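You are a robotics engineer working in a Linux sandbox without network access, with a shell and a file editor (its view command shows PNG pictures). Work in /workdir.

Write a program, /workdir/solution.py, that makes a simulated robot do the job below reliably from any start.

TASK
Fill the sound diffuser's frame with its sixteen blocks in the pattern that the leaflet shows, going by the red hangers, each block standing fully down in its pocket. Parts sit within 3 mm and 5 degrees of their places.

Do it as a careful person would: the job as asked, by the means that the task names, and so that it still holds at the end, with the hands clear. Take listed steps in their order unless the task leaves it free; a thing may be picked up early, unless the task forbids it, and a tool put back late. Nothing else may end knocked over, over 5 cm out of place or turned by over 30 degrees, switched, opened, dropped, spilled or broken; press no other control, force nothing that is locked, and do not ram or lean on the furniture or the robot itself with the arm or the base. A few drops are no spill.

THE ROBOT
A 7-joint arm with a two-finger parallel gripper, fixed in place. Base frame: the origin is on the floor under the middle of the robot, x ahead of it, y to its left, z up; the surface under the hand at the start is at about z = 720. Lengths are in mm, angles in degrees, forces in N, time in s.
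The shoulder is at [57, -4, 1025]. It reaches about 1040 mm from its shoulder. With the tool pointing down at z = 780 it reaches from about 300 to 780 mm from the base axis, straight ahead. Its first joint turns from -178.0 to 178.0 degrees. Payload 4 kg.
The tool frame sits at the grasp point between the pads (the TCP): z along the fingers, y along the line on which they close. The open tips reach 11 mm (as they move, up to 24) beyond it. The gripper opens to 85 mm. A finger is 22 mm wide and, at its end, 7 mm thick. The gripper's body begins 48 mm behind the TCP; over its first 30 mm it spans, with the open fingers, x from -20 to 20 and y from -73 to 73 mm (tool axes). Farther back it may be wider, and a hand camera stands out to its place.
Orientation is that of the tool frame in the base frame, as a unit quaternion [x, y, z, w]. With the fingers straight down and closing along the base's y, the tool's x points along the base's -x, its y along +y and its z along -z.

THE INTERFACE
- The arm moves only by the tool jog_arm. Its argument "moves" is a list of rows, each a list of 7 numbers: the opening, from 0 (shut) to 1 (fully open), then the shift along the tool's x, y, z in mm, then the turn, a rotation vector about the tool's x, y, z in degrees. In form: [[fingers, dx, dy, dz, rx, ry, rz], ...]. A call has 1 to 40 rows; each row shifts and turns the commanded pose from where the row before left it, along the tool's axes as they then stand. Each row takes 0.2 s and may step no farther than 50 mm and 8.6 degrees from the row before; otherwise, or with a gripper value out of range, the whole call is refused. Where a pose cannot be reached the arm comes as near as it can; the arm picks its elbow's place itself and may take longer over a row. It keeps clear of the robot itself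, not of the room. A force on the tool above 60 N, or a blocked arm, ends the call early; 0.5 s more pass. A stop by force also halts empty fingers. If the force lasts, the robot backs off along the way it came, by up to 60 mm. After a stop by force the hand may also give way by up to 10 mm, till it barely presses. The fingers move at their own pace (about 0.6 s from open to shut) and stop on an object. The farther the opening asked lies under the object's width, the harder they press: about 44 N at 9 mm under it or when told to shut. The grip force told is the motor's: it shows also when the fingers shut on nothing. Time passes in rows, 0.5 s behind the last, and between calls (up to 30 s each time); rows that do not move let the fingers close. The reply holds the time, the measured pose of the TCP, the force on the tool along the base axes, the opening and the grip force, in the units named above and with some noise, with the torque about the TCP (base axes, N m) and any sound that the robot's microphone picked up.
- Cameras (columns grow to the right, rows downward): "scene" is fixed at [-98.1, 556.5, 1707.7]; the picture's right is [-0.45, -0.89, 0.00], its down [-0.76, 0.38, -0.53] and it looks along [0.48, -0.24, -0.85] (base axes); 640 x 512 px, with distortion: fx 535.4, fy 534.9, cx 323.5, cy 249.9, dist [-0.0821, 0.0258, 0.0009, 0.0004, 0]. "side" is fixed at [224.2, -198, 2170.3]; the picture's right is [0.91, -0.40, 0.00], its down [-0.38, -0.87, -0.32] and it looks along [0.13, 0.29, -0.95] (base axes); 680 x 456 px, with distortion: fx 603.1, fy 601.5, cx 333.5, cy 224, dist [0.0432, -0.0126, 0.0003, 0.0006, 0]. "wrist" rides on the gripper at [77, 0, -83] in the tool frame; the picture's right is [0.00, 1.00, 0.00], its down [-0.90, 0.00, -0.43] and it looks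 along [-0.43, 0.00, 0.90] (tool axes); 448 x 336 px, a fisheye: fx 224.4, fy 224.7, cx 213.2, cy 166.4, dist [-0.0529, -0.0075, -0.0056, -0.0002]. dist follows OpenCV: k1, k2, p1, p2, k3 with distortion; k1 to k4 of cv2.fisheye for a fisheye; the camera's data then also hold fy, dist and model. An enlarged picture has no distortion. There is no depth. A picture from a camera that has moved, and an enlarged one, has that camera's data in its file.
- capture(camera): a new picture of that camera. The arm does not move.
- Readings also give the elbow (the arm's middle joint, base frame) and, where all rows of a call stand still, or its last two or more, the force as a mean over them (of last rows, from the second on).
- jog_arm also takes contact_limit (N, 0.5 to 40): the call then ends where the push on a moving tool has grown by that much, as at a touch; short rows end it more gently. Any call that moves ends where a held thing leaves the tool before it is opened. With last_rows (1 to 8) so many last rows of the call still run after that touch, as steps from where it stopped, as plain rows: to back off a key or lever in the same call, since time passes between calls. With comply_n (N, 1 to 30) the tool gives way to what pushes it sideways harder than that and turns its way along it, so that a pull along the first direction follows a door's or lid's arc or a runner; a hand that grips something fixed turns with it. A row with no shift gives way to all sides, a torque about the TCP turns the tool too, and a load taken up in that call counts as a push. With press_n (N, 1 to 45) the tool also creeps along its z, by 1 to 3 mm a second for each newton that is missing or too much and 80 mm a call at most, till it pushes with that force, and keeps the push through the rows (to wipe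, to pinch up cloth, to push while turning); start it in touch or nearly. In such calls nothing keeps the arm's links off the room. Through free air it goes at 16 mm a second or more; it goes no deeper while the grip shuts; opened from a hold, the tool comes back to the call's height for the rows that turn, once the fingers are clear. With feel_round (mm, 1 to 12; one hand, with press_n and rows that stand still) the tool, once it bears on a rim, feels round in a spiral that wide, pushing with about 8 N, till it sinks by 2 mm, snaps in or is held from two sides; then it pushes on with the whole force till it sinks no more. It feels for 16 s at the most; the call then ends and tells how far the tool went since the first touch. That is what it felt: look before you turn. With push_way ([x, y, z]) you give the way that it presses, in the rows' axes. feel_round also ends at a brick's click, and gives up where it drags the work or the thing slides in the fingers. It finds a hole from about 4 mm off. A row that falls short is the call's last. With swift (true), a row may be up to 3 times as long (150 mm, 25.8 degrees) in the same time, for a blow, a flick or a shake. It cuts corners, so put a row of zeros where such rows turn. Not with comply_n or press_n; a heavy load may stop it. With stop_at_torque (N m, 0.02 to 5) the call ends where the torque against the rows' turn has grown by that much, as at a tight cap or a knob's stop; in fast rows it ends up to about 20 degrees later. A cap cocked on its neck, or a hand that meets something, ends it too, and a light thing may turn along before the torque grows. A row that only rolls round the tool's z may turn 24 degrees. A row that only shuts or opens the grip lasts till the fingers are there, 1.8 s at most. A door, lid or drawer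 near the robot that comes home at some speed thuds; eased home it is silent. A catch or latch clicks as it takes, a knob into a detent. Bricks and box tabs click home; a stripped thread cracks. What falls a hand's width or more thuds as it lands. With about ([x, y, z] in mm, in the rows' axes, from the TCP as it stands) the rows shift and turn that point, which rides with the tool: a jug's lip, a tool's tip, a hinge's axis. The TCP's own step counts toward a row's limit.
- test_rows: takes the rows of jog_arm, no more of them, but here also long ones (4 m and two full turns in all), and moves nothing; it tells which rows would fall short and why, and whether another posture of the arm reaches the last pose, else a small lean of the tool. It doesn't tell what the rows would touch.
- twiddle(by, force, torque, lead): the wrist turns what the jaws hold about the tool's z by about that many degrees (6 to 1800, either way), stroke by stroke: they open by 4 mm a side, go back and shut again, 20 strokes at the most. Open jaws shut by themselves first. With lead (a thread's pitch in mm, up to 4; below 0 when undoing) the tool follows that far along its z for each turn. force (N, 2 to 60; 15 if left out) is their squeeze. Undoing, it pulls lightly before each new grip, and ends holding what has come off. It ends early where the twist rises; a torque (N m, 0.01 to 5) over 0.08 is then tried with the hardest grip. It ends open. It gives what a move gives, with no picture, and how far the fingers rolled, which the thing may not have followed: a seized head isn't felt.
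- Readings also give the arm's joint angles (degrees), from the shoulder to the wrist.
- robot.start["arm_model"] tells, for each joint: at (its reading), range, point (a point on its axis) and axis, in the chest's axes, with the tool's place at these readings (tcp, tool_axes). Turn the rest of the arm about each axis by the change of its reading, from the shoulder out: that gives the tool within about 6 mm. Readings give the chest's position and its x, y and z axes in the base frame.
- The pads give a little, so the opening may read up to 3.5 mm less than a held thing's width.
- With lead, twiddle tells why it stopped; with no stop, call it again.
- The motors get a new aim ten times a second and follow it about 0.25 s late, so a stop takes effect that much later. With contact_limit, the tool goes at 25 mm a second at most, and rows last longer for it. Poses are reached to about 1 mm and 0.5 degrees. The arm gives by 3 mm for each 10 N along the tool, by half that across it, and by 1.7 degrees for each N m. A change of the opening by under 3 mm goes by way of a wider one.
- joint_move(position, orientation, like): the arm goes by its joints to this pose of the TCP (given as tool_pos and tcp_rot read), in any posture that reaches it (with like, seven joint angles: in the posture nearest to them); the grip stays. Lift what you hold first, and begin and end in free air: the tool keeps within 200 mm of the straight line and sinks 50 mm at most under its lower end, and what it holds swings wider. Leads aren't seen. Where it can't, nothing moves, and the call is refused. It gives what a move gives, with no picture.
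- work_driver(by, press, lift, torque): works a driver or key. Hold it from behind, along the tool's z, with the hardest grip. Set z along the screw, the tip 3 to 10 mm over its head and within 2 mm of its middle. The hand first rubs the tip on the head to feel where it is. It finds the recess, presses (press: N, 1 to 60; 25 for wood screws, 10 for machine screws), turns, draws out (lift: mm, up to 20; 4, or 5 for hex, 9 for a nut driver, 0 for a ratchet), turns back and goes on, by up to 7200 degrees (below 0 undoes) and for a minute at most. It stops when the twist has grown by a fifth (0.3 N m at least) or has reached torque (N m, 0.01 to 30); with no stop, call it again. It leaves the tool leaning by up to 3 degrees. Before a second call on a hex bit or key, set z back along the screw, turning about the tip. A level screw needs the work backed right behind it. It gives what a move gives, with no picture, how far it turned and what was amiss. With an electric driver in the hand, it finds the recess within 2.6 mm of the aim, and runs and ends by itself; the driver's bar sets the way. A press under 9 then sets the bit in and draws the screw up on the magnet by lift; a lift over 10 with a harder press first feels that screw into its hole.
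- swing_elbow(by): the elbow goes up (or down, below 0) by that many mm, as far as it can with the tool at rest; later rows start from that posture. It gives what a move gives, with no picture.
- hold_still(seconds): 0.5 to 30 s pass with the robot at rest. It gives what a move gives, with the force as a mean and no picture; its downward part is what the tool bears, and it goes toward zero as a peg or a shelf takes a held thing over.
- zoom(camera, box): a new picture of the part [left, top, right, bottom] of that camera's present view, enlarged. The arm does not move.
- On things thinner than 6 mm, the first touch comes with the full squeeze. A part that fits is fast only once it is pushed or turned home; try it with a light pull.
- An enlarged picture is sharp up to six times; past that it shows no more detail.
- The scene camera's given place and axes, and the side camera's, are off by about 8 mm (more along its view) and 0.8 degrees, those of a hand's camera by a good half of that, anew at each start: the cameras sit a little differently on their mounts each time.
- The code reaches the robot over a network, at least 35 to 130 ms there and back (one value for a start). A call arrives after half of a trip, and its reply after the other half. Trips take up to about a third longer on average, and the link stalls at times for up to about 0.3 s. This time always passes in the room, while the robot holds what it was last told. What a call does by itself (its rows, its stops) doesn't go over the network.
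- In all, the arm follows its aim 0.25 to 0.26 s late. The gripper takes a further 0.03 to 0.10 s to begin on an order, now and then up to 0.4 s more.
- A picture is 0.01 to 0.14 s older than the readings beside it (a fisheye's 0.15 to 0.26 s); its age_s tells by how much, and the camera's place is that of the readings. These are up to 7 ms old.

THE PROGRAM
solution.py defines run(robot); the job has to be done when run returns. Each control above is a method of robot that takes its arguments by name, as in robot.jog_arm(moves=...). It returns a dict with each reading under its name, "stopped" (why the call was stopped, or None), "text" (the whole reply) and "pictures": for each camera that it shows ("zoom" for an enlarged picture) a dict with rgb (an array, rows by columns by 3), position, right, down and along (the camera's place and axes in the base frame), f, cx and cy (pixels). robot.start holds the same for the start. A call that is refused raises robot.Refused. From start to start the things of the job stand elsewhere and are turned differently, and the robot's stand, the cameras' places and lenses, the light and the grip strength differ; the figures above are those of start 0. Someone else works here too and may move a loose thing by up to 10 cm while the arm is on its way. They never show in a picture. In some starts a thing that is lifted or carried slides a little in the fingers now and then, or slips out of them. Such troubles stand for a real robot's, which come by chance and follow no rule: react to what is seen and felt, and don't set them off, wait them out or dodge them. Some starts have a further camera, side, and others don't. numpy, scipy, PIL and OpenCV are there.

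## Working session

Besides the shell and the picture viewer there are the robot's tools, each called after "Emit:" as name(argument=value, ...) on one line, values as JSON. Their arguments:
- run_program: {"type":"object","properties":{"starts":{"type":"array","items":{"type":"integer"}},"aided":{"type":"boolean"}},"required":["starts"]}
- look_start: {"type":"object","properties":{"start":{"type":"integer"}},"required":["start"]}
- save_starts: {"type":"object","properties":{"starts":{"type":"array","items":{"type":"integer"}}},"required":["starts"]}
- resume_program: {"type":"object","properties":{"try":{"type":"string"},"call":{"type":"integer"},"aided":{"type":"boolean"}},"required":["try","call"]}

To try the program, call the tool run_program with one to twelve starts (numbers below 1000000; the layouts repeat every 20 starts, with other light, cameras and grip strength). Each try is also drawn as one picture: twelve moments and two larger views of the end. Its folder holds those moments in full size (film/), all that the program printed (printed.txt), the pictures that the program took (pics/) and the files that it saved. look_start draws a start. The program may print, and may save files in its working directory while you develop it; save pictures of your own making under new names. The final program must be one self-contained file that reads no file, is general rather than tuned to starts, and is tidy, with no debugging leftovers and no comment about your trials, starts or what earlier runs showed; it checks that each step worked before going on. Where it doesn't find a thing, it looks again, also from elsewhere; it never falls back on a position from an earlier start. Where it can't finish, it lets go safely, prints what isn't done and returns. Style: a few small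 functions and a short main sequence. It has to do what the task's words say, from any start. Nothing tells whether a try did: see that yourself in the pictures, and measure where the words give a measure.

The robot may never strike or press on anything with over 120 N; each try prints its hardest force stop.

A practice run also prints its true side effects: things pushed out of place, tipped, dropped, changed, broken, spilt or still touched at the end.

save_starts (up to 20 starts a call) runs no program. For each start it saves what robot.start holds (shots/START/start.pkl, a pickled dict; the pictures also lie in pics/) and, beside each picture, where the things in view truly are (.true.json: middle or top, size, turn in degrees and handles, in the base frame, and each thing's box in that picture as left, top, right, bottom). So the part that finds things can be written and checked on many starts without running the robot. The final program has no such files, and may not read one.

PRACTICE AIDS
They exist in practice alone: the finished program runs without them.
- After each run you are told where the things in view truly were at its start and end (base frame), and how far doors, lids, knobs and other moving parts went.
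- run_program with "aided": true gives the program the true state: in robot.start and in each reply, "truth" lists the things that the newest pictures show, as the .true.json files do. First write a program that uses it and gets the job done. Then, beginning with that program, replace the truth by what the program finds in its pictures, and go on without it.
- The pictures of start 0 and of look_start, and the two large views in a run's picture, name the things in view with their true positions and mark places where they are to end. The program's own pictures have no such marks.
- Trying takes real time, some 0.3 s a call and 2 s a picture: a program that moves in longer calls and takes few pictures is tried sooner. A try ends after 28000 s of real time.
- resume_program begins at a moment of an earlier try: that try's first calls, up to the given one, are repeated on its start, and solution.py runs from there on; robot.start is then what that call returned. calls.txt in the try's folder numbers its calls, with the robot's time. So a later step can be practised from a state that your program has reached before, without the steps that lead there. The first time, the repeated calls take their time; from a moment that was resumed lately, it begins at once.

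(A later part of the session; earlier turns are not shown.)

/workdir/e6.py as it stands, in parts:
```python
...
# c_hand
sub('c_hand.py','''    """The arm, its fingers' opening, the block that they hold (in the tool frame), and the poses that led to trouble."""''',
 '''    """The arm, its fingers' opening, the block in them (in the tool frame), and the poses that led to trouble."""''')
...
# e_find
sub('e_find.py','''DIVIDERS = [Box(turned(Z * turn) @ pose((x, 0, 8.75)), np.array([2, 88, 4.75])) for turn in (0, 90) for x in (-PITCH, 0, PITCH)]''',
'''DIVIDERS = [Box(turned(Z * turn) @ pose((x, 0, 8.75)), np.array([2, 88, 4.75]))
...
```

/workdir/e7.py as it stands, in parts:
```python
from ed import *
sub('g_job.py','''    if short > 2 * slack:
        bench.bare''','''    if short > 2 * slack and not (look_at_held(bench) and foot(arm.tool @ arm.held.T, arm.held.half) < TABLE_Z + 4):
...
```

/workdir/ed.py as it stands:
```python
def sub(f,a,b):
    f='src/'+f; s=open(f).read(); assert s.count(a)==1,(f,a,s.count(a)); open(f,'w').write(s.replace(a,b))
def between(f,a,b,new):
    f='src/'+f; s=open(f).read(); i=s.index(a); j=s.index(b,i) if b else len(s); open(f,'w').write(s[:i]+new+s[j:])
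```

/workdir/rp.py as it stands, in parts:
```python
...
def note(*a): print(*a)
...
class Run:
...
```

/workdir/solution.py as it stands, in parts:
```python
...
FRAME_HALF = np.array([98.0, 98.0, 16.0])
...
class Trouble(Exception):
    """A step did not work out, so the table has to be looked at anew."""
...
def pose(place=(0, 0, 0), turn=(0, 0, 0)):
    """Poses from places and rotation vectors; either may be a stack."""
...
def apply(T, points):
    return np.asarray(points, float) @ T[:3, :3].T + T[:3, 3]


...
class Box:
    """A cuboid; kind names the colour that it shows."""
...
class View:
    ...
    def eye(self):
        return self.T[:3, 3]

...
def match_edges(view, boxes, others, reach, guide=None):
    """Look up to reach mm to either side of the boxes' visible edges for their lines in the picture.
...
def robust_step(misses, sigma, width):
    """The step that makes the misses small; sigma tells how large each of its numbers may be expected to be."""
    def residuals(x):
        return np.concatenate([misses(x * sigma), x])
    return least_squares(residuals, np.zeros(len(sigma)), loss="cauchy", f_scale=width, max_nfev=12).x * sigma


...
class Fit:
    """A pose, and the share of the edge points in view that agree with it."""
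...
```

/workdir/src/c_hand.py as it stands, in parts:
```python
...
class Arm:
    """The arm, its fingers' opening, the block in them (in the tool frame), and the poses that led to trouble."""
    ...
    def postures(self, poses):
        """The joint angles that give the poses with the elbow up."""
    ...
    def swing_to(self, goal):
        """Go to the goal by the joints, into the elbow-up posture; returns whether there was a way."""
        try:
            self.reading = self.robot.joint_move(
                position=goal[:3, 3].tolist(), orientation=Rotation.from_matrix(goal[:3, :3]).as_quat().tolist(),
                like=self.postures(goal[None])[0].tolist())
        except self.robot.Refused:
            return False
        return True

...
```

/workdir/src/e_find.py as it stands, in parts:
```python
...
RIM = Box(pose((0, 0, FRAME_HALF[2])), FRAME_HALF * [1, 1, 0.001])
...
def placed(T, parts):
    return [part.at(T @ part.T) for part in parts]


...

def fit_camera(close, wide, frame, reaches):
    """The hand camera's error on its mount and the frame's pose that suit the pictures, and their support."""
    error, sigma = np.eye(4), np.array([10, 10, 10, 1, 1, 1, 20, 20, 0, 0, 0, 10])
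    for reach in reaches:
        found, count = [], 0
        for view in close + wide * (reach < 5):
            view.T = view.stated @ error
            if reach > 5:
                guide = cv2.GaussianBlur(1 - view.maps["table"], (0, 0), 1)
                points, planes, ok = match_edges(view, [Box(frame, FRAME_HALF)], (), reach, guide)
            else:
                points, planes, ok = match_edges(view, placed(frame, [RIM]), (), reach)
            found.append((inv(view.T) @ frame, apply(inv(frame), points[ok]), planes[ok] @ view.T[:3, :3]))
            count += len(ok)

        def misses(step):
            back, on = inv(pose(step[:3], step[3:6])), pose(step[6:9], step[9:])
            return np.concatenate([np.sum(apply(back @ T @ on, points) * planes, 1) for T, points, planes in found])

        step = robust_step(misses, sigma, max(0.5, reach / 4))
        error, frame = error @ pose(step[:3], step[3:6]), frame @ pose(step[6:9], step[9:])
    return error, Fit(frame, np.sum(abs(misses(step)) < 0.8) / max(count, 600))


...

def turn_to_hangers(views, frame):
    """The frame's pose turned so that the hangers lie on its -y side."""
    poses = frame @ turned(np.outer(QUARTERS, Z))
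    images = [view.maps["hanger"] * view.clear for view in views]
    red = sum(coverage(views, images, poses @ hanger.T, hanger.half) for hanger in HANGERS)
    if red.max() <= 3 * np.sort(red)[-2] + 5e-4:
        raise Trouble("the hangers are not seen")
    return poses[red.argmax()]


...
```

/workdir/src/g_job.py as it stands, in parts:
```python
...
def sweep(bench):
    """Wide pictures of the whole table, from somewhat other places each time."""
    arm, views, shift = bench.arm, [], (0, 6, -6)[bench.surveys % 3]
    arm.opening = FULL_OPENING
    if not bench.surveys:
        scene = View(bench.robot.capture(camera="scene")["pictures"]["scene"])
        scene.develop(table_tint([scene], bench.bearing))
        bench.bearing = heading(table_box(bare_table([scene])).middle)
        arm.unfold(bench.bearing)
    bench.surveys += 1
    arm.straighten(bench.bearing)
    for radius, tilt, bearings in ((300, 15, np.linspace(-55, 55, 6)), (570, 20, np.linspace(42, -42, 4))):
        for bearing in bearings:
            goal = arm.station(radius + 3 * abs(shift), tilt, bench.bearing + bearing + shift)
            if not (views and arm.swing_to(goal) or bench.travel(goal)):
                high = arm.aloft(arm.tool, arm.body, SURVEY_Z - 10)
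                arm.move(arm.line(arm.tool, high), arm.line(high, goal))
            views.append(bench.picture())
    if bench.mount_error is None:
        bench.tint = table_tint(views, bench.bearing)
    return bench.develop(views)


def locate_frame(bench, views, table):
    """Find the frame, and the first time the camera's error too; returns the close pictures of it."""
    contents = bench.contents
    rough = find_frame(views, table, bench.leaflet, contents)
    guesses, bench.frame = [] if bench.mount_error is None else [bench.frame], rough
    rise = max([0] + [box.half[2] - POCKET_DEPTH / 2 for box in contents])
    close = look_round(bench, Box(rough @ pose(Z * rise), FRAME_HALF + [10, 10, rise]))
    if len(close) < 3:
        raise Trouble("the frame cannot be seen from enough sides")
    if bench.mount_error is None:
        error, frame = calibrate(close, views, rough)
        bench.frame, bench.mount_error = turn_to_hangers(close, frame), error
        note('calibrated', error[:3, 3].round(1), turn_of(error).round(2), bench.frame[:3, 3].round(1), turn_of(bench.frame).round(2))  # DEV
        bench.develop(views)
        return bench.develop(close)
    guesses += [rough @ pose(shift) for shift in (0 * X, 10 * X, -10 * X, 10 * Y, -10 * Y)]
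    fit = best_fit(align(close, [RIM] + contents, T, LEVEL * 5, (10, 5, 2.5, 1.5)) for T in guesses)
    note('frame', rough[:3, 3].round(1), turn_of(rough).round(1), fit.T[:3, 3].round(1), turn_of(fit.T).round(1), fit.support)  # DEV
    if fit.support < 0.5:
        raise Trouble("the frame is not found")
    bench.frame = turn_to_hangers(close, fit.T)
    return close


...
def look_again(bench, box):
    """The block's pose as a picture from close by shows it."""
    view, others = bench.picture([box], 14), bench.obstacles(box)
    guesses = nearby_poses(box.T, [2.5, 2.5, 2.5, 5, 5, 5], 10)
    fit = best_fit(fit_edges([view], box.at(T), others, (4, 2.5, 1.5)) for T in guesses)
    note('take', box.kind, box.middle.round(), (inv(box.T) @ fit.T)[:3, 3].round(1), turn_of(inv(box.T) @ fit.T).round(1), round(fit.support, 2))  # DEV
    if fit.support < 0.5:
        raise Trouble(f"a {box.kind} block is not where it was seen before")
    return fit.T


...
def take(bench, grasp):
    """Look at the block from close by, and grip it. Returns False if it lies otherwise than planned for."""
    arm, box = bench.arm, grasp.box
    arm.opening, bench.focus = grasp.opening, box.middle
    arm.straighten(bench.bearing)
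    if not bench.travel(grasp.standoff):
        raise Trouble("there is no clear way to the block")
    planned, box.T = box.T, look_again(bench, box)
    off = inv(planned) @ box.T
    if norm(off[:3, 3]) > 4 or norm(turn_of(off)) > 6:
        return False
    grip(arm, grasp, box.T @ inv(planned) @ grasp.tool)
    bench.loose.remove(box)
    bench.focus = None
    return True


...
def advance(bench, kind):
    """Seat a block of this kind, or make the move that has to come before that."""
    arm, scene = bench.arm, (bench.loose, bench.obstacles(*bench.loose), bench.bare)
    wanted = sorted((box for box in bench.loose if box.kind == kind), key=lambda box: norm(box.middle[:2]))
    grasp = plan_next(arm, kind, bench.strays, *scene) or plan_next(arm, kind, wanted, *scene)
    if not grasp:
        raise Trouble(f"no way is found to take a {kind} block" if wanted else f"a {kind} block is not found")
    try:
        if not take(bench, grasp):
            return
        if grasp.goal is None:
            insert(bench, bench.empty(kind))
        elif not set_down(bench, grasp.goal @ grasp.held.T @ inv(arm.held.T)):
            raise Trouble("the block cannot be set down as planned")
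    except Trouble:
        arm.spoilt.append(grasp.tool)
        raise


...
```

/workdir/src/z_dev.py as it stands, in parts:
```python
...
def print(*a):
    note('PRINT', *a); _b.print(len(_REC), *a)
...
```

```bash
cd /workdir; cp solution.py solution_v012.py; cp -r src src_v5; cat > e8.py <<'EOF'
from ed import *
between('e_find.py','def fit_camera(','def turn_to_hangers(','''def fit_camera(views, frame, reaches):
    """The hand camera's error on its mount and the frame's pose that suit the pictures, and their support.

    The long reaches go by the frame's outline and only shift the camera; the short ones go by the frame's rim.
    """
    error = np.eye(4)
    for reach in reaches:
        found, count, fine = [], 0, reach < 5
        for view in views:
            view.T = view.stated @ error
            if fine:
                points, planes, ok = match_edges(view, placed(frame, [RIM]), (), reach)
            else:
                guide = cv2.GaussianBlur(1 - view.maps["table"], (0, 0), 1)
                points, planes, ok = match_edges(view, [Box(frame, FRAME_HALF)], (), reach, guide)
            found.append((inv(view.T) @ frame, apply(inv(frame), points[ok]), planes[ok] @ view.T[:3, :3]))
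            count += len(ok)

        def misses(step):
            back, on = inv(pose(step[:3], step[3:6])), pose(step[6:9], step[9:])
            return np.concatenate([np.sum(apply(back @ T @ on, points) * planes, 1) for T, points, planes in found])

        step = robust_step(misses, np.array([10, 10, 10, fine, fine, fine, 20, 20, 0, 0, 0, 10]), max(0.5, reach / 4))
        error, frame = error @ pose(step[:3], step[3:6]), frame @ pose(step[6:9], step[9:])
    return error, Fit(frame, np.sum(abs(misses(step)) < 0.8) / max(count, 600))


def calibrate(views, frame):
    """The hand camera's error on its mount, and the frame's pose, from pictures of the frame from many sides."""
    reaches = (25, 14, 9, 7, 4, 2.5, 1.5, 1.5)
    error, fit = max((fit_camera(views, frame, reaches[k:]) for k in range(3)), key=lambda pair: pair[1].support)
    note('calibration', round(fit.support, 2))  # DEV
    if fit.support < 0.75:
        raise Trouble("the pictures of the frame do not agree")
    return error, fit.T


''')
sub('g_job.py','calibrate(close, views, rough)','calibrate(close + views, rough)')
sub('c_hand.py','''            self.reading = self.robot.joint_move(
''','''            self.robot.joint_move(
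''')
sub('c_hand.py','''            return False
        return True

    def station''','''            return False
        self.reading = self.robot.hold_still(seconds=0.6)
        return True

    def station''')
sub('c_hand.py','"""Go to the goal by the joints, into the elbow-up posture; returns whether there was a way."""','"""Go to the goal by the joints, elbow up, and come to rest; returns whether there was a way."""')
sub('g_job.py','(300, 15, np.linspace(-55, 55, 6))','(335, 10, np.linspace(-55, 55, 6))')
sub('g_job.py','f"a {box.kind} block is not where it was seen before"','f"one of the {box.kind} blocks is not where it was seen before"')
sub('g_job.py','''f"no way is found to take a {kind} block" if wanted else f"a {kind} block is not found"''','''f"none of the {kind} blocks can be taken" if wanted else f"not all {kind} blocks are found"''')
EOF
python e8.py; python build.py final; python lint.py; awk 'length>120{print FILENAME": "FNR": "length}' solution.py; python build.py; python - <<'EOF'
from rp import *
R=Run('011_start81')
class Fake: start=R.start; Refused=KeyError
arm=Arm(Fake)
for r,t in((300,15),(335,10),(353,10),(420,20)):
    T=arm.station(r,t,0); print(r,t,arm.postures(T[None]).round(),(T@arm.mount)[:3,2:].round(2).T.tolist())
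EOF
```

```text
1559 lines
unused top ['run']
find_blocks 30 lines
146 functions
1631 lines
300 15 [[  0. -12.   0. 116.   0.  61.  -0.]] [[-0.18, 0.0, -0.98], [411.69, 0.7, 1159.57]]
335 10 [[  0.  -3.   0. 108.   0.  65.  -0.]] [[-0.27, 0.0, -0.96], [455.17, 0.7, 1154.69]]
353 10 [[  0.  -1.   0. 106.   0.  65.  -0.]] [[-0.27, 0.0, -0.96], [473.17, 0.7, 1154.69]]
420 20 [[  0.   2.   0. 106.   0.  52.  -0.]] [[-0.1, 0.0, -1.0], [522.82, 0.7, 1163.7]]
```

Emit:
run_program(starts=[126,132,133,139,124,125,128,137,138,131,135,134], aided=true)

```text
start 126: the program ran to its end; ended at 1069 s after 542 calls; force stops 0; side effects: none; picture: runs/013_start126/film.png
truly, at the start (base frame, mm): diffuser frame middle [441.0, -132.0, 736.0], turned -154.0 degrees; low diffuser block middle [417.0, -494.0, 744.0], turned -176.0 degrees; medium diffuser block middle [514.0, -459.0, 769.0], turned -82.0 degrees; short diffuser block middle [340.0, -444.0, 747.0], turned -6.0 degrees; tall diffuser block middle [666.0, -547.0, 772.0], turned 41.0 degrees; tall diffuser block middle [595.0, -481.0, 781.0], turned 83.0 degrees; short diffuser block middle [580.0, -569.0, 756.0], turned -53.0 degrees; medium diffuser block middle [582.0, -345.0, 740.0], turned 39.0 degrees; low diffuser block middle [424.0, -342.0, 735.0], turned 85.0 degrees; short diffuser block middle [444.0, 170.0, 756.0], turned -92.0 degrees; tall diffuser block middle [612.0, 69.0, 781.0], turned -135.0 degrees; low diffuser block middle [415.0, 79.0, 744.0], turned 129.0 degrees; medium diffuser block middle [520.0, 94.0, 769.0], turned -88.0 degrees; medium diffuser block middle [714.0, 209.0, 760.0], turned -6.0 degrees; low diffuser block middle [444.0, 246.0, 744.0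], turned -91.0 degrees; tall diffuser block middle [524.0, 345.0, 772.0], turned -92.0 degrees
truly, at the end (base frame, mm): diffuser frame middle [441.0, -132.0, 736.0], turned -154.0 degrees; low diffuser block middle [416.0, -132.0, 755.0], turned 116.0 degrees; medium diffuser block middle [477.0, -52.0, 780.0], turned -64.0 degrees; short diffuser block middle [476.0, -152.0, 767.0], turned 26.0 degrees; tall diffuser block middle [396.0, -91.0, 792.0], turned -154.0 degrees; tall diffuser block middle [517.0, -132.0, 792.0], turned 26.0 degrees; short diffuser block middle [356.0, -112.0, 767.0], turned 26.0 degrees; medium diffuser block middle [376.0, -152.0, 780.0], turned 116.0 degrees; low diffuser block middle [436.0, -71.0, 755.0], turned 116.0 degrees; short diffuser block middle [455.0, -213.0, 767.0], turned -154.0 degrees; tall diffuser block middle [416.0, -233.0, 792.0], turned 117.0 degrees; low diffuser block middle [536.0, -173.0, 755.0], turned 27.0 degrees; medium diffuser block middle [496.0, -192.0, 780.0], turned -154.0 degrees; medium diffuser block middle [436.0, -172.0, 780.0], turned -64.0 degrees; low diffuser block middle [396.0, -192.0, 755.0], turned 117.0 degrees; tall diffuser block middle [456.0, -111.0, 792.0], turned -63.0 degrees
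140 Looking again, because a block has slipped out of the fingers.
542 Done: all sixteen blocks stand in their pockets as the leaflet shows.
real 1210 cpu 79 robot 1069.0

start 132: the program ran to its end; ended at 958 s after 477 calls; force stops 0; side effects: none; picture: runs/013_start132/film.png
truly, at the start (base frame, mm): diffuser frame middle [485.0, -39.0, 736.0], turned -99.0 degrees; low diffuser block middle [349.0, -354.0, 735.0], turned -66.0 degrees; medium diffuser block middle [558.0, -221.0, 740.0], turned 9.0 degrees; short diffuser block middle [350.0, -456.0, 747.0], turned 40.0 degrees; tall diffuser block middle [633.0, -565.0, 772.0], turned 36.0 degrees; tall diffuser block middle [608.0, -439.0, 781.0], turned -16.0 degrees; short diffuser block middle [520.0, -476.0, 756.0], turned -94.0 degrees; medium diffuser block middle [627.0, -298.0, 769.0], turned -118.0 degrees; low diffuser block middle [466.0, -210.0, 735.0], turned 142.0 degrees; short diffuser block middle [312.0, 158.0, 747.0], turned 72.0 degrees; tall diffuser block middle [570.0, 193.0, 781.0], turned 169.0 degrees; low diffuser block middle [436.0, 121.0, 735.0], turned 63.0 degrees; medium diffuser block middle [524.0, 134.0, 760.0], turned -99.0 degrees; medium diffuser block middle [546.0, 263.0, 769.0], turned -106.0 degrees; low diffuser block middle [395.0, 356.0, 740.0], turned -31.0 degrees; tall diffuser block middle [601.0, 449.0, 740.0], turned 85.0 degrees
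truly, at the end (base frame, mm): diffuser frame middle [485.0, -39.0, 736.0], turned -99.0 degrees; low diffuser block middle [507.0, -111.0, 755.0], turned -9.0 degrees; medium diffuser block middle [440.0, 37.0, 780.0], turned 171.0 degrees; short diffuser block middle [522.0, -22.0, 767.0], turned 81.0 degrees; tall diffuser block middle [426.0, -52.0, 792.0], turned 171.0 degrees; tall diffuser block middle [529.0, 23.0, 792.0], turned -9.0 degrees; short diffuser block middle [419.0, -97.0, 767.0], turned -99.0 degrees; medium diffuser block middle [514.0, -66.0, 780.0], turned -99.0 degrees; low diffuser block middle [470.0, -59.0, 755.0], turned 171.0 degrees; short diffuser block middle [559.0, -73.0, 767.0], turned -9.0 degrees; tall diffuser block middle [552.0, -118.0, 792.0], turned 171.0 degrees; low diffuser block middle [574.0, 16.0, 755.0], turned -9.0 degrees; medium diffuser block middle [567.0, -29.0, 780.0], turned 171.0 degrees; medium diffuser block middle [463.0, -104.0, 780.0], turned 171.0 degrees; low diffuser block middle [433.0, -8.0, 755.0], turned -99.0 degrees; tall diffuser block middle [477.0, -15.0, 792.0], turned -9.0 degrees
102 Looking again, because one of the cream blocks is not where it was seen before.
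477 Done: all sixteen blocks stand in their pockets as the leaflet shows.
real 1105 cpu 80 robot 958.0

start 133: the program ran to its end; ended at 910 s after 467 calls; force stops 0; side effects: none; picture: runs/013_start133/film.png
truly, at the start (base frame, mm): diffuser frame middle [497.0, -6.0, 736.0], turned 90.0 degrees; low diffuser block middle [450.0, -298.0, 744.0], turned 78.0 degrees; medium diffuser block middle [540.0, -178.0, 760.0], turned 81.0 degrees; short diffuser block middle [328.0, -311.0, 747.0], turned -158.0 degrees; tall diffuser block middle [596.0, -426.0, 781.0], turned -91.0 degrees; tall diffuser block middle [596.0, -350.0, 781.0], turned -88.0 degrees; short diffuser block middle [528.0, -381.0, 756.0], turned 110.0 degrees; medium diffuser block middle [610.0, -195.0, 760.0], turned -112.0 degrees; low diffuser block middle [351.0, -233.0, 735.0], turned -101.0 degrees; short diffuser block middle [390.0, 327.0, 752.0], turned 108.0 degrees; tall diffuser block middle [679.0, 298.0, 748.0], turned -69.0 degrees; low diffuser block middle [492.0, 144.0, 735.0], turned -162.0 degrees; medium diffuser block middle [497.0, 247.0, 769.0], turned -142.0 degrees; medium diffuser block middle [556.0, 336.0, 769.0], turned -101.0 degrees; low diffuser block middle [365.0, 399.0, 735.0], turned 12.0 degrees; tall diffuser block middle [545.0, 511.0, 772.0], turned 52.0 degrees
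truly, at the end (base frame, mm): diffuser frame middle [497.0, -5.0, 736.0], turned 90.0 degrees; low diffuser block middle [464.0, 62.0, 755.0], turned 90.0 degrees; medium diffuser block middle [509.0, 62.0, 780.0], turned 90.0 degrees; short diffuser block middle [554.0, 61.0, 767.0], turned -90.0 degrees; tall diffuser block middle [508.0, -28.0, 792.0], turned -90.0 degrees; tall diffuser block middle [554.0, 17.0, 792.0], turned 0.0 degrees; short diffuser block middle [463.0, -28.0, 767.0], turned 90.0 degrees; medium diffuser block middle [464.0, 18.0, 780.0], turned -91.0 degrees; low diffuser block middle [553.0, -28.0, 755.0], turned -1.0 degrees; short diffuser block middle [507.0, -73.0, 767.0], turned 0.0 degrees; tall diffuser block middle [419.0, 63.0, 792.0], turned 180.0 degrees; low diffuser block middle [509.0, 17.0, 755.0], turned -90.0 degrees; medium diffuser block middle [553.0, -74.0, 780.0], turned 180.0 degrees; medium diffuser block middle [418.0, -27.0, 780.0], turned 180.0 degrees; low diffuser block middle [417.0, -73.0, 755.0], turned -90.0 degrees; tall diffuser block middle [463.0, -72.0, 792.0], turned -1.0 degrees
467 Done: all sixteen blocks stand in their pockets as the leaflet shows.
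real 1050 cpu 79 robot 909.8

start 139: the program ran to its end; ended at 1578 s after 800 calls; force stops 0; side effects: none; picture: runs/013_start139/film.png
truly, at the start (base frame, mm): diffuser frame middle [390.0, -119.0, 736.0], turned -98.0 degrees; low diffuser block middle [375.0, -424.0, 744.0], turned -52.0 degrees; medium diffuser block middle [438.0, -384.0, 769.0], turned -173.0 degrees; short diffuser block middle [405.0, -579.0, 752.0], turned 78.0 degrees; tall diffuser block middle [519.0, -669.0, 772.0], turned -117.0 degrees; tall diffuser block middle [662.0, -448.0, 740.0], turned 138.0 degrees; short diffuser block middle [470.0, -526.0, 756.0], turned -94.0 degrees; medium diffuser block middle [610.0, -404.0, 760.0], turned 15.0 degrees; low diffuser block middle [374.0, -319.0, 739.0], turned -166.0 degrees; short diffuser block middle [377.0, 156.0, 756.0], turned 173.0 degrees; tall diffuser block middle [491.0, 33.0, 740.0], turned -152.0 degrees; low diffuser block middle [278.0, 37.0, 735.0], turned 17.0 degrees; medium diffuser block middle [403.0, 42.0, 760.0], turned 83.0 degrees; medium diffuser block middle [570.0, 214.0, 769.0], turned -155.0 degrees; low diffuser block middle [376.0, 239.0, 744.0], turned -131.0 degrees; tall diffuser block middle [526.0, 310.0, 781.0], turned -99.0 degrees
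truly, at the end (base frame, mm): diffuser frame middle [390.0, -119.0, 736.0], turned -98.0 degrees; low diffuser block middle [375.0, -139.0, 755.0], turned 83.0 degrees; medium diffuser block middle [343.0, -44.0, 780.0], turned 173.0 degrees; short diffuser block middle [325.0, -178.0, 767.0], turned -97.0 degrees; tall diffuser block middle [382.0, -94.0, 792.0], turned 173.0 degrees; tall diffuser block middle [331.0, -134.0, 792.0], turned 172.0 degrees; short diffuser block middle [426.0, -100.0, 767.0], turned -8.0 degrees; medium diffuser block middle [370.0, -184.0, 780.0], turned 82.0 degrees; low diffuser block middle [477.0, -62.0, 755.0], turned -8.0 degrees; short diffuser block middle [465.0, -151.0, 767.0], turned 172.0 degrees; tall diffuser block middle [432.0, -56.0, 792.0], turned -98.0 degrees; low diffuser block middle [337.0, -89.0, 755.0], turned -7.0 degrees; medium diffuser block middle [420.0, -145.0, 780.0], turned 83.0 degrees; medium diffuser block middle [471.0, -106.0, 780.0], turned 172.0 degrees; low diffuser block middle [414.0, -190.0, 755.0], turned 172.0 degrees; tall diffuser block middle [459.0, -196.0, 792.0], turned -97.0 degrees
215 Looking again, because a block has slipped out of the fingers.
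350 Looking again, because a block has slipped out of the fingers.
546 Looking again, because a block has slipped out of the fingers.
641 Looking again, because the arm was stopped on its way.
800 Done: all sixteen blocks stand in their pockets as the leaflet shows.
real 1863 cpu 173 robot 1577.6

start 124: the program ran to its end; ended at 1124 s after 574 calls; force stops 0; side effects: none; picture: runs/013_start124/film.png
truly, at the start (base frame, mm): diffuser frame middle [406.0, -187.0, 736.0], turned 171.0 degrees; low diffuser block middle [278.0, -525.0, 735.0], turned -16.0 degrees; medium diffuser block middle [477.0, -457.0, 769.0], turned 62.0 degrees; short diffuser block middle [308.0, -595.0, 747.0], turned -136.0 degrees; tall diffuser block middle [573.0, -671.0, 772.0], turned -75.0 degrees; tall diffuser block middle [564.0, -502.0, 781.0], turned -171.0 degrees; short diffuser block middle [470.0, -527.0, 756.0], turned -65.0 degrees; medium diffuser block middle [455.0, -349.0, 740.0], turned 50.0 degrees; low diffuser block middle [394.0, -484.0, 744.0], turned 174.0 degrees; short diffuser block middle [370.0, 176.0, 756.0], turned -175.0 degrees; tall diffuser block middle [632.0, 8.0, 740.0], turned 39.0 degrees; low diffuser block middle [428.0, -1.0, 735.0], turned -38.0 degrees; medium diffuser block middle [470.0, 94.0, 769.0], turned -88.0 degrees; medium diffuser block middle [638.0, 186.0, 740.0], turned 52.0 degrees; low diffuser block middle [394.0, 246.0, 744.0], turned -91.0 degrees; tall diffuser block middle [682.0, 301.0, 772.0], turned -85.0 degrees
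truly, at the end (base frame, mm): diffuser frame middle [406.0, -187.0, 736.0], turned 171.0 degrees; low diffuser block middle [437.0, -134.0, 755.0], turned 81.0 degrees; medium diffuser block middle [417.0, -268.0, 780.0], turned 81.0 degrees; short diffuser block middle [373.0, -262.0, 767.0], turned -99.0 degrees; tall diffuser block middle [328.0, -254.0, 792.0], turned -99.0 degrees; tall diffuser block middle [393.0, -127.0, 792.0], turned -99.0 degrees; short diffuser block middle [348.0, -121.0, 767.0], turned -9.0 degrees; medium diffuser block middle [342.0, -165.0, 780.0], turned 81.0 degrees; low diffuser block middle [386.0, -172.0, 755.0], turned 172.0 degrees; short diffuser block middle [475.0, -185.0, 767.0], turned 171.0 degrees; tall diffuser block middle [431.0, -179.0, 792.0], turned 171.0 degrees; low diffuser block middle [462.0, -275.0, 755.0], turned 171.0 degrees; medium diffuser block middle [482.0, -141.0, 780.0], turned -99.0 degrees; medium diffuser block middle [379.0, -216.0, 780.0], turned 171.0 degrees; low diffuser block middle [335.0, -210.0, 755.0], turned -99.0 degrees; tall diffuser block middle [469.0, -230.0, 792.0], turned -99.0 degrees
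194 Looking again, because the fingers did not close on the block's sides.
574 Done: all sixteen blocks stand in their pockets as the leaflet shows.
real 1279 cpu 86 robot 1123.8

start 125: the program ran to its end; ended at 1669 s after 810 calls; force stops 0; side effects: none; picture: runs/013_start125/film.png
truly, at the start (base frame, mm): diffuser frame middle [520.0, -85.0, 736.0], turned -76.0 degrees; low diffuser block middle [470.0, -454.0, 744.0], turned -106.0 degrees; medium diffuser block middle [570.0, -324.0, 769.0], turned -90.0 degrees; short diffuser block middle [575.0, -611.0, 747.0], turned -27.0 degrees; tall diffuser block middle [766.0, -513.0, 772.0], turned 177.0 degrees; tall diffuser block middle [646.0, -426.0, 781.0], turned 167.0 degrees; short diffuser block middle [570.0, -476.0, 756.0], turned -94.0 degrees; medium diffuser block middle [764.0, -367.0, 760.0], turned -74.0 degrees; low diffuser block middle [501.0, -284.0, 742.0], turned 62.0 degrees; short diffuser block middle [421.0, 227.0, 747.0], turned -122.0 degrees; tall diffuser block middle [714.0, 239.0, 772.0], turned -72.0 degrees; low diffuser block middle [497.0, 151.0, 741.0], turned -23.0 degrees; medium diffuser block middle [560.0, 228.0, 769.0], turned 95.0 degrees; medium diffuser block middle [628.0, 279.0, 769.0], turned 77.0 degrees; low diffuser block middle [424.0, 404.0, 735.0], turned 157.0 degrees; tall diffuser block middle [619.0, 443.0, 772.0], turned 63.0 degrees
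truly, at the end (base frame, mm): diffuser frame middle [520.0, -85.0, 736.0], turned -76.0 degrees; low diffuser block middle [459.0, -77.0, 755.0], turned -76.0 degrees; medium diffuser block middle [526.0, -153.0, 780.0], turned -76.0 degrees; short diffuser block middle [482.0, -164.0, 767.0], turned -166.0 degrees; tall diffuser block middle [471.0, -121.0, 792.0], turned 105.0 degrees; tall diffuser block middle [503.0, -66.0, 792.0], turned -166.0 degrees; short diffuser block middle [492.0, -23.0, 767.0], turned -75.0 degrees; medium diffuser block middle [448.0, -33.0, 780.0], turned -166.0 degrees; low diffuser block middle [569.0, -142.0, 755.0], turned 105.0 degrees; short diffuser block middle [602.0, -87.0, 767.0], turned -166.0 degrees; tall diffuser block middle [613.0, -131.0, 792.0], turned -75.0 degrees; low diffuser block middle [579.0, 0.0, 755.0], turned -76.0 degrees; medium diffuser block middle [591.0, -43.0, 780.0], turned 104.0 degrees; medium diffuser block middle [558.0, -98.0, 780.0], turned 105.0 degrees; low diffuser block middle [514.0, -109.0, 755.0], turned 105.0 degrees; tall diffuser block middle [536.0, -11.0, 792.0], turned -166.0 degrees
55 Looking again, because the fingers did not close on the block's sides.
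429 Looking again, because a block has slipped out of the fingers.
488 Looking again, because the arm was stopped on its way.
492 While freeing the hand, the arm was stopped on its way.
496 While freeing the hand, the arm was stopped on its way.
500 While freeing the hand, the arm was stopped on its way.
504 While freeing the hand, the arm was stopped on its way.
593 Looking again, because the arm was stopped on its way.
686 Looking again, because a block has slipped out of the fingers.
810 Done: all sixteen blocks stand in their pockets as the leaflet shows.
real 1833 cpu 165 robot 1668.5

start 128: the program ran to its end; ended at 1091 s after 569 calls; force stops 0; side effects: none; picture: runs/013_start128/film.png
truly, at the start (base frame, mm): diffuser frame middle [459.0, -163.0, 736.0], turned 107.0 degrees; low diffuser block middle [451.0, -453.0, 744.0], turned -98.0 degrees; medium diffuser block middle [514.0, -409.0, 769.0], turned 33.0 degrees; short diffuser block middle [422.0, -563.0, 756.0], turned 21.0 degrees; tall diffuser block middle [612.0, -556.0, 781.0], turned 4.0 degrees; tall diffuser block middle [724.0, -430.0, 772.0], turned -23.0 degrees; short diffuser block middle [511.0, -501.0, 756.0], turned 7.0 degrees; medium diffuser block middle [576.0, -343.0, 760.0], turned -99.0 degrees; low diffuser block middle [442.0, -342.0, 735.0], turned 131.0 degrees; short diffuser block middle [461.0, 122.0, 756.0], turned -4.0 degrees; tall diffuser block middle [661.0, 61.0, 772.0], turned -151.0 degrees; low diffuser block middle [453.0, 22.0, 735.0], turned 178.0 degrees; medium diffuser block middle [504.0, 16.0, 740.0], turned 58.0 degrees; medium diffuser block middle [591.0, 154.0, 769.0], turned -25.0 degrees; low diffuser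 block middle [364.0, 176.0, 735.0], turned 22.0 degrees; tall diffuser block middle [592.0, 276.0, 781.0], turned 13.0 degrees
truly, at the end (base frame, mm): diffuser frame middle [459.0, -163.0, 736.0], turned 107.0 degrees; low diffuser block middle [407.0, -108.0, 755.0], turned -73.0 degrees; medium diffuser block middle [450.0, -95.0, 780.0], turned 107.0 degrees; short diffuser block middle [434.0, -194.0, 767.0], turned 107.0 degrees; tall diffuser block middle [447.0, -238.0, 792.0], turned 17.0 degrees; tall diffuser block middle [364.0, -121.0, 792.0], turned 17.0 degrees; short diffuser block middle [377.0, -164.0, 767.0], turned -72.0 degrees; medium diffuser block middle [420.0, -151.0, 780.0], turned -73.0 degrees; low diffuser block middle [404.0, -251.0, 755.0], turned 107.0 degrees; short diffuser block middle [493.0, -81.0, 767.0], turned 17.0 degrees; tall diffuser block middle [477.0, -181.0, 792.0], turned -163.0 degrees; low diffuser block middle [463.0, -138.0, 755.0], turned -162.0 degrees; medium diffuser block middle [391.0, -207.0, 780.0], turned -163.0 degrees; medium diffuser block middle [533.0, -210.0, 780.0], turned 17.0 degrees; low diffuser block middle [519.0, -167.0, 755.0], turned 17.0 degrees; tall diffuser block middle [507.0, -125.0, 792.0], turned 17.0 degrees
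199 Looking again, because a block has slipped out of the fingers.
332 Looking again, because a block has slipped out of the fingers.
569 Done: all sixteen blocks stand in their pockets as the leaflet shows.
real 1295 cpu 105 robot 1090.7

start 137: the program ran to its end; ended at 1613 s after 782 calls; force stops 0; side effects: none; picture: runs/013_start137/film.png
truly, at the start (base frame, mm): diffuser frame middle [405.0, 25.0, 736.0], turned -6.0 degrees; low diffuser block middle [320.0, -284.0, 735.0], turned 155.0 degrees; medium diffuser block middle [505.0, -171.0, 760.0], turned 68.0 degrees; short diffuser block middle [282.0, -396.0, 747.0], turned 142.0 degrees; tall diffuser block middle [551.0, -444.0, 781.0], turned -80.0 degrees; tall diffuser block middle [640.0, -396.0, 740.0], turned 54.0 degrees; short diffuser block middle [470.0, -426.0, 756.0], turned -94.0 degrees; medium diffuser block middle [622.0, -212.0, 740.0], turned -41.0 degrees; low diffuser block middle [403.0, -207.0, 735.0], turned 116.0 degrees; short diffuser block middle [441.0, 314.0, 756.0], turned 125.0 degrees; tall diffuser block middle [606.0, 123.0, 740.0], turned 15.0 degrees; low diffuser block middle [315.0, 304.0, 735.0], turned 104.0 degrees; medium diffuser block middle [470.0, 244.0, 769.0], turned -88.0 degrees; medium diffuser block middle [550.0, 335.0, 769.0], turned 118.0 degrees; low diffuser block middle [392.0, 423.0, 744.0], turned -128.0 degrees; tall diffuser block middle [666.0, 386.0, 772.0], turned 59.0 degrees
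truly, at the end (base frame, mm): diffuser frame middle [405.0, 25.0, 736.0], turned -6.0 degrees; low diffuser block middle [475.0, 52.0, 755.0], turned 174.0 degrees; medium diffuser block middle [471.0, 7.0, 780.0], turned 85.0 degrees; short diffuser block middle [466.0, -38.0, 767.0], turned 174.0 degrees; tall diffuser block middle [480.0, 97.0, 792.0], turned -6.0 degrees; tall diffuser block middle [382.0, 17.0, 792.0], turned -6.0 degrees; short diffuser block middle [336.0, 21.0, 767.0], turned -96.0 degrees; medium diffuser block middle [332.0, -24.0, 780.0], turned 174.0 degrees; low diffuser block middle [376.0, -28.0, 755.0], turned 85.0 degrees; short diffuser block middle [435.0, 102.0, 767.0], turned -6.0 degrees; tall diffuser block middle [422.0, -33.0, 792.0], turned -6.0 degrees; low diffuser block middle [426.0, 12.0, 755.0], turned 84.0 degrees; medium diffuser block middle [391.0, 106.0, 780.0], turned -96.0 degrees; medium diffuser block middle [431.0, 57.0, 780.0], turned 85.0 degrees; low diffuser block middle [346.0, 110.0, 755.0], turned -96.0 degrees; tall diffuser block middle [341.0, 66.0, 792.0], turned -6.0 degrees
216 Looking again, because a block has slipped out of the fingers.
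324 Looking again, because something lies in the way of a pocket.
565 Looking again, because a block has slipped out of the fingers.
622 Looking again, because the arm fell short.
782 Done: all sixteen blocks stand in their pockets as the leaflet shows.
real 1792 cpu 162 robot 1613.0

start 138: the program ran to its end; ended at 1392 s after 702 calls; force stops 0; side effects: none; picture: runs/013_start138/film.png
truly, at the start (base frame, mm): diffuser frame middle [506.0, 35.0, 736.0], turned 29.0 degrees; low diffuser block middle [473.0, -310.0, 744.0], turned -125.0 degrees; medium diffuser block middle [485.0, -155.0, 760.0], turned -16.0 degrees; short diffuser block middle [363.0, -378.0, 740.0], turned -12.0 degrees; tall diffuser block middle [593.0, -487.0, 740.0], turned -38.0 degrees; tall diffuser block middle [621.0, -342.0, 781.0], turned 83.0 degrees; short diffuser block middle [549.0, -392.0, 756.0], turned -107.0 degrees; medium diffuser block middle [762.0, -201.0, 760.0], turned -39.0 degrees; low diffuser block middle [407.0, -181.0, 740.0], turned -151.0 degrees; short diffuser block middle [512.0, 391.0, 756.0], turned 180.0 degrees; tall diffuser block middle [679.0, 236.0, 772.0], turned 111.0 degrees; low diffuser block middle [384.0, 220.0, 735.0], turned -23.0 degrees; medium diffuser block middle [536.0, 295.0, 769.0], turned -168.0 degrees; medium diffuser block middle [604.0, 321.0, 769.0], turned -136.0 degrees; low diffuser block middle [444.0, 446.0, 744.0], turned -91.0 degrees; tall diffuser block middle [608.0, 510.0, 772.0], turned -45.0 degrees
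truly, at the end (base frame, mm): diffuser frame middle [506.0, 35.0, 736.0], turned 29.0 degrees; low diffuser block middle [515.0, -25.0, 755.0], turned -61.0 degrees; medium diffuser block middle [571.0, 58.0, 780.0], turned 29.0 degrees; short diffuser block middle [470.0, 53.0, 767.0], turned -60.0 degrees; tall diffuser block middle [493.0, 14.0, 792.0], turned 29.0 degrees; tall diffuser block middle [527.0, 137.0, 792.0], turned 119.0 degrees; short diffuser block middle [453.0, -7.0, 767.0], turned -60.0 degrees; medium diffuser block middle [475.0, -47.0, 780.0], turned -60.0 degrees; low diffuser block middle [532.0, 36.0, 755.0], turned -150.0 degrees; short diffuser block middle [593.0, 20.0, 767.0], turned -151.0 degrees; tall diffuser block middle [554.0, -3.0, 792.0], turned 119.0 degrees; low diffuser block middle [549.0, 98.0, 755.0], turned 29.0 degrees; medium diffuser block middle [509.0, 76.0, 780.0], turned -150.0 degrees; medium diffuser block middle [448.0, 93.0, 780.0], turned -151.0 degrees; low diffuser block middle [409.0, 71.0, 755.0], turned -150.0 degrees; tall diffuser block middle [432.0, 31.0, 792.0], turned -61.0 degrees
56 Looking again, because a block has slipped out of the fingers.
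215 Looking again, because a block has slipped out of the fingers.
267 Looking again, because one of the orange blocks is not where it was seen before.
313 Looking again, because none of the orange blocks can be taken.
702 Done: all sixteen blocks stand in their pockets as the leaflet shows.
real 1884 cpu 315 robot 1392.2

start 131: the program ran to its end; ended at 806 s after 432 calls; force stops 0; side effects: none; picture: runs/013_start131/film.png
truly, at the start (base frame, mm): diffuser frame middle [511.0, -71.0, 736.0], turned 82.0 degrees; low diffuser block middle [369.0, -418.0, 735.0], turned -95.0 degrees; medium diffuser block middle [525.0, -284.0, 760.0], turned 123.0 degrees; short diffuser block middle [421.0, -490.0, 756.0], turned -55.0 degrees; tall diffuser block middle [596.0, -526.0, 781.0], turned -91.0 degrees; tall diffuser block middle [584.0, -459.0, 781.0], turned 157.0 degrees; short diffuser block middle [492.0, -501.0, 756.0], turned 50.0 degrees; medium diffuser block middle [641.0, -297.0, 760.0], turned 55.0 degrees; low diffuser block middle [347.0, -216.0, 735.0], turned 3.0 degrees; short diffuser block middle [458.0, 221.0, 756.0], turned -100.0 degrees; tall diffuser block middle [667.0, 92.0, 772.0], turned -167.0 degrees; low diffuser block middle [470.0, 120.0, 744.0], turned -66.0 degrees; medium diffuser block middle [536.0, 129.0, 769.0], turned -168.0 degrees; medium diffuser block middle [670.0, 179.0, 760.0], turned -8.0 degrees; low diffuser block middle [457.0, 325.0, 744.0], turned 129.0 degrees; tall diffuser block middle [625.0, 263.0, 781.0], turned -11.0 degrees
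truly, at the end (base frame, mm): diffuser frame middle [511.0, -71.0, 736.0], turned 82.0 degrees; low diffuser block middle [487.0, 0.0, 755.0], turned -7.0 degrees; medium diffuser block middle [532.0, -6.0, 780.0], turned 172.0 degrees; short diffuser block middle [514.0, -139.0, 767.0], turned -8.0 degrees; tall diffuser block middle [443.0, 6.0, 792.0], turned 82.0 degrees; tall diffuser block middle [470.0, -133.0, 792.0], turned -98.0 degrees; short diffuser block middle [475.0, -89.0, 767.0], turned 82.0 degrees; medium diffuser block middle [431.0, -83.0, 780.0], turned 82.0 degrees; low diffuser block middle [565.0, -101.0, 755.0], turned -7.0 degrees; short diffuser block middle [577.0, -12.0, 767.0], turned -97.0 degrees; tall diffuser block middle [571.0, -56.0, 792.0], turned 172.0 degrees; low diffuser block middle [525.0, -51.0, 755.0], turned -98.0 degrees; medium diffuser block middle [558.0, -145.0, 780.0], turned 172.0 degrees; medium diffuser block middle [481.0, -44.0, 780.0], turned -98.0 degrees; low diffuser block middle [424.0, -127.0, 755.0], turned 82.0 degrees; tall diffuser block middle [520.0, -95.0, 792.0], turned -8.0 degrees
432 Done: all sixteen blocks stand in their pockets as the leaflet shows.
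real 944 cpu 62 robot 806.2

start 135: the program ran to its end; ended at 926 s after 498 calls; force stops 0; side effects: none; picture: runs/013_start135/film.png
truly, at the start (base frame, mm): diffuser frame middle [379.0, 318.0, 736.0], turned -173.0 degrees; low diffuser block middle [609.0, 92.0, 744.0], turned -89.0 degrees; medium diffuser block middle [620.0, 246.0, 769.0], turned 49.0 degrees; short diffuser block middle [656.0, -19.0, 752.0], turned 108.0 degrees; tall diffuser block middle [915.0, 242.0, 772.0], turned 31.0 degrees; tall diffuser block middle [712.0, 232.0, 781.0], turned 35.0 degrees; short diffuser block middle [721.0, 78.0, 756.0], turned 43.0 degrees; medium diffuser block middle [671.0, 328.0, 764.0], turned 20.0 degrees; low diffuser block middle [498.0, 123.0, 740.0], turned 175.0 degrees; short diffuser block middle [136.0, 527.0, 756.0], turned -71.0 degrees; tall diffuser block middle [362.0, 573.0, 740.0], turned -128.0 degrees; low diffuser block middle [192.0, 420.0, 735.0], turned 179.0 degrees; medium diffuser block middle [245.0, 469.0, 760.0], turned 174.0 degrees; medium diffuser block middle [258.0, 654.0, 769.0], turned 76.0 degrees; low diffuser block middle [47.0, 546.0, 735.0], turned 33.0 degrees; tall diffuser block middle [189.0, 726.0, 781.0], turned -114.0 degrees
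truly, at the end (base frame, mm): diffuser frame middle [379.0, 318.0, 736.0], turned -173.0 degrees; low diffuser block middle [316.0, 277.0, 755.0], turned -83.0 degrees; medium diffuser block middle [411.0, 243.0, 780.0], turned 7.0 degrees; short diffuser block middle [405.0, 288.0, 767.0], turned 97.0 degrees; tall diffuser block middle [322.0, 232.0, 792.0], turned 97.0 degrees; tall diffuser block middle [450.0, 294.0, 792.0], turned 7.0 degrees; short diffuser block middle [366.0, 238.0, 767.0], turned 8.0 degrees; medium diffuser block middle [361.0, 283.0, 780.0], turned 7.0 degrees; low diffuser block middle [394.0, 377.0, 755.0], turned -173.0 degrees; short diffuser block middle [445.0, 338.0, 767.0], turned -173.0 degrees; tall diffuser block middle [400.0, 333.0, 792.0], turned 7.0 degrees; low diffuser block middle [455.0, 249.0, 755.0], turned 97.0 degrees; medium diffuser block middle [438.0, 383.0, 780.0], turned -173.0 degrees; medium diffuser block middle [310.0, 322.0, 780.0], turned 97.0 degrees; low diffuser block middle [355.0, 327.0, 755.0], turned -83.0 degrees; tall diffuser block middle [350.0, 371.0, 792.0], turned -83.0 degrees
498 Done: all sixteen blocks stand in their pockets as the leaflet shows.
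real 1056 cpu 64 robot 926.2

start 134: the program ran to its end; ended at 1335 s after 660 calls; force stops 0; side effects: none; picture: runs/013_start134/film.png
truly, at the start (base frame, mm): diffuser frame middle [478.0, 288.0, 736.0], turned 141.0 degrees; low diffuser block middle [652.0, 42.0, 744.0], turned -128.0 degrees; medium diffuser block middle [679.0, 117.0, 769.0], turned -147.0 degrees; short diffuser block middle [602.0, -25.0, 747.0], turned -23.0 degrees; tall diffuser block middle [910.0, 26.0, 740.0], turned 56.0 degrees; tall diffuser block middle [849.0, 214.0, 740.0], turned 57.0 degrees; short diffuser block middle [787.0, 29.0, 756.0], turned -162.0 degrees; medium diffuser block middle [703.0, 255.0, 760.0], turned 150.0 degrees; low diffuser block middle [582.0, 84.0, 744.0], turned 0.0 degrees; short diffuser block middle [212.0, 477.0, 756.0], turned -53.0 degrees; tall diffuser block middle [393.0, 561.0, 781.0], turned 12.0 degrees; low diffuser block middle [155.0, 402.0, 735.0], turned -125.0 degrees; medium diffuser block middle [378.0, 452.0, 740.0], turned -123.0 degrees; medium diffuser block middle [288.0, 573.0, 769.0], turned 100.0 degrees; low diffuser block middle [75.0, 513.0, 735.0], turned 57.0 degrees; tall diffuser block middle [202.0, 702.0, 772.0], turned 36.0 degrees
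truly, at the end (base frame, mm): diffuser frame middle [478.0, 289.0, 736.0], turned 141.0 degrees; low diffuser block middle [480.0, 185.0, 755.0], turned -129.0 degrees; medium diffuser block middle [445.0, 214.0, 780.0], turned 141.0 degrees; short diffuser block middle [537.0, 255.0, 767.0], turned 51.0 degrees; tall diffuser block middle [375.0, 271.0, 792.0], turned 51.0 degrees; tall diffuser block middle [508.0, 220.0, 792.0], turned 141.0 degrees; short diffuser block middle [410.0, 243.0, 767.0], turned -129.0 degrees; medium diffuser block middle [433.0, 341.0, 780.0], turned 140.0 degrees; low diffuser block middle [404.0, 306.0, 755.0], turned 51.0 degrees; short diffuser block middle [461.0, 375.0, 767.0], turned -39.0 degrees; tall diffuser block middle [496.0, 347.0, 792.0], turned -39.0 degrees; low diffuser block middle [531.0, 318.0, 755.0], turned -129.0 degrees; medium diffuser block middle [439.0, 277.0, 780.0], turned -40.0 degrees; medium diffuser block middle [566.0, 290.0, 780.0], turned 141.0 degrees; low diffuser block middle [467.0, 312.0, 755.0], turned 51.0 degrees; tall diffuser block middle [502.0, 284.0, 792.0], turned 51.0 degrees
72 Looking again, because a block has slipped out of the fingers.
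295 Looking again, because a block has slipped out of the fingers.
353 Looking again, because a block has slipped out of the fingers.
660 Done: all sixteen blocks stand in their pockets as the leaflet shows.
real 1610 cpu 150 robot 1334.6
```

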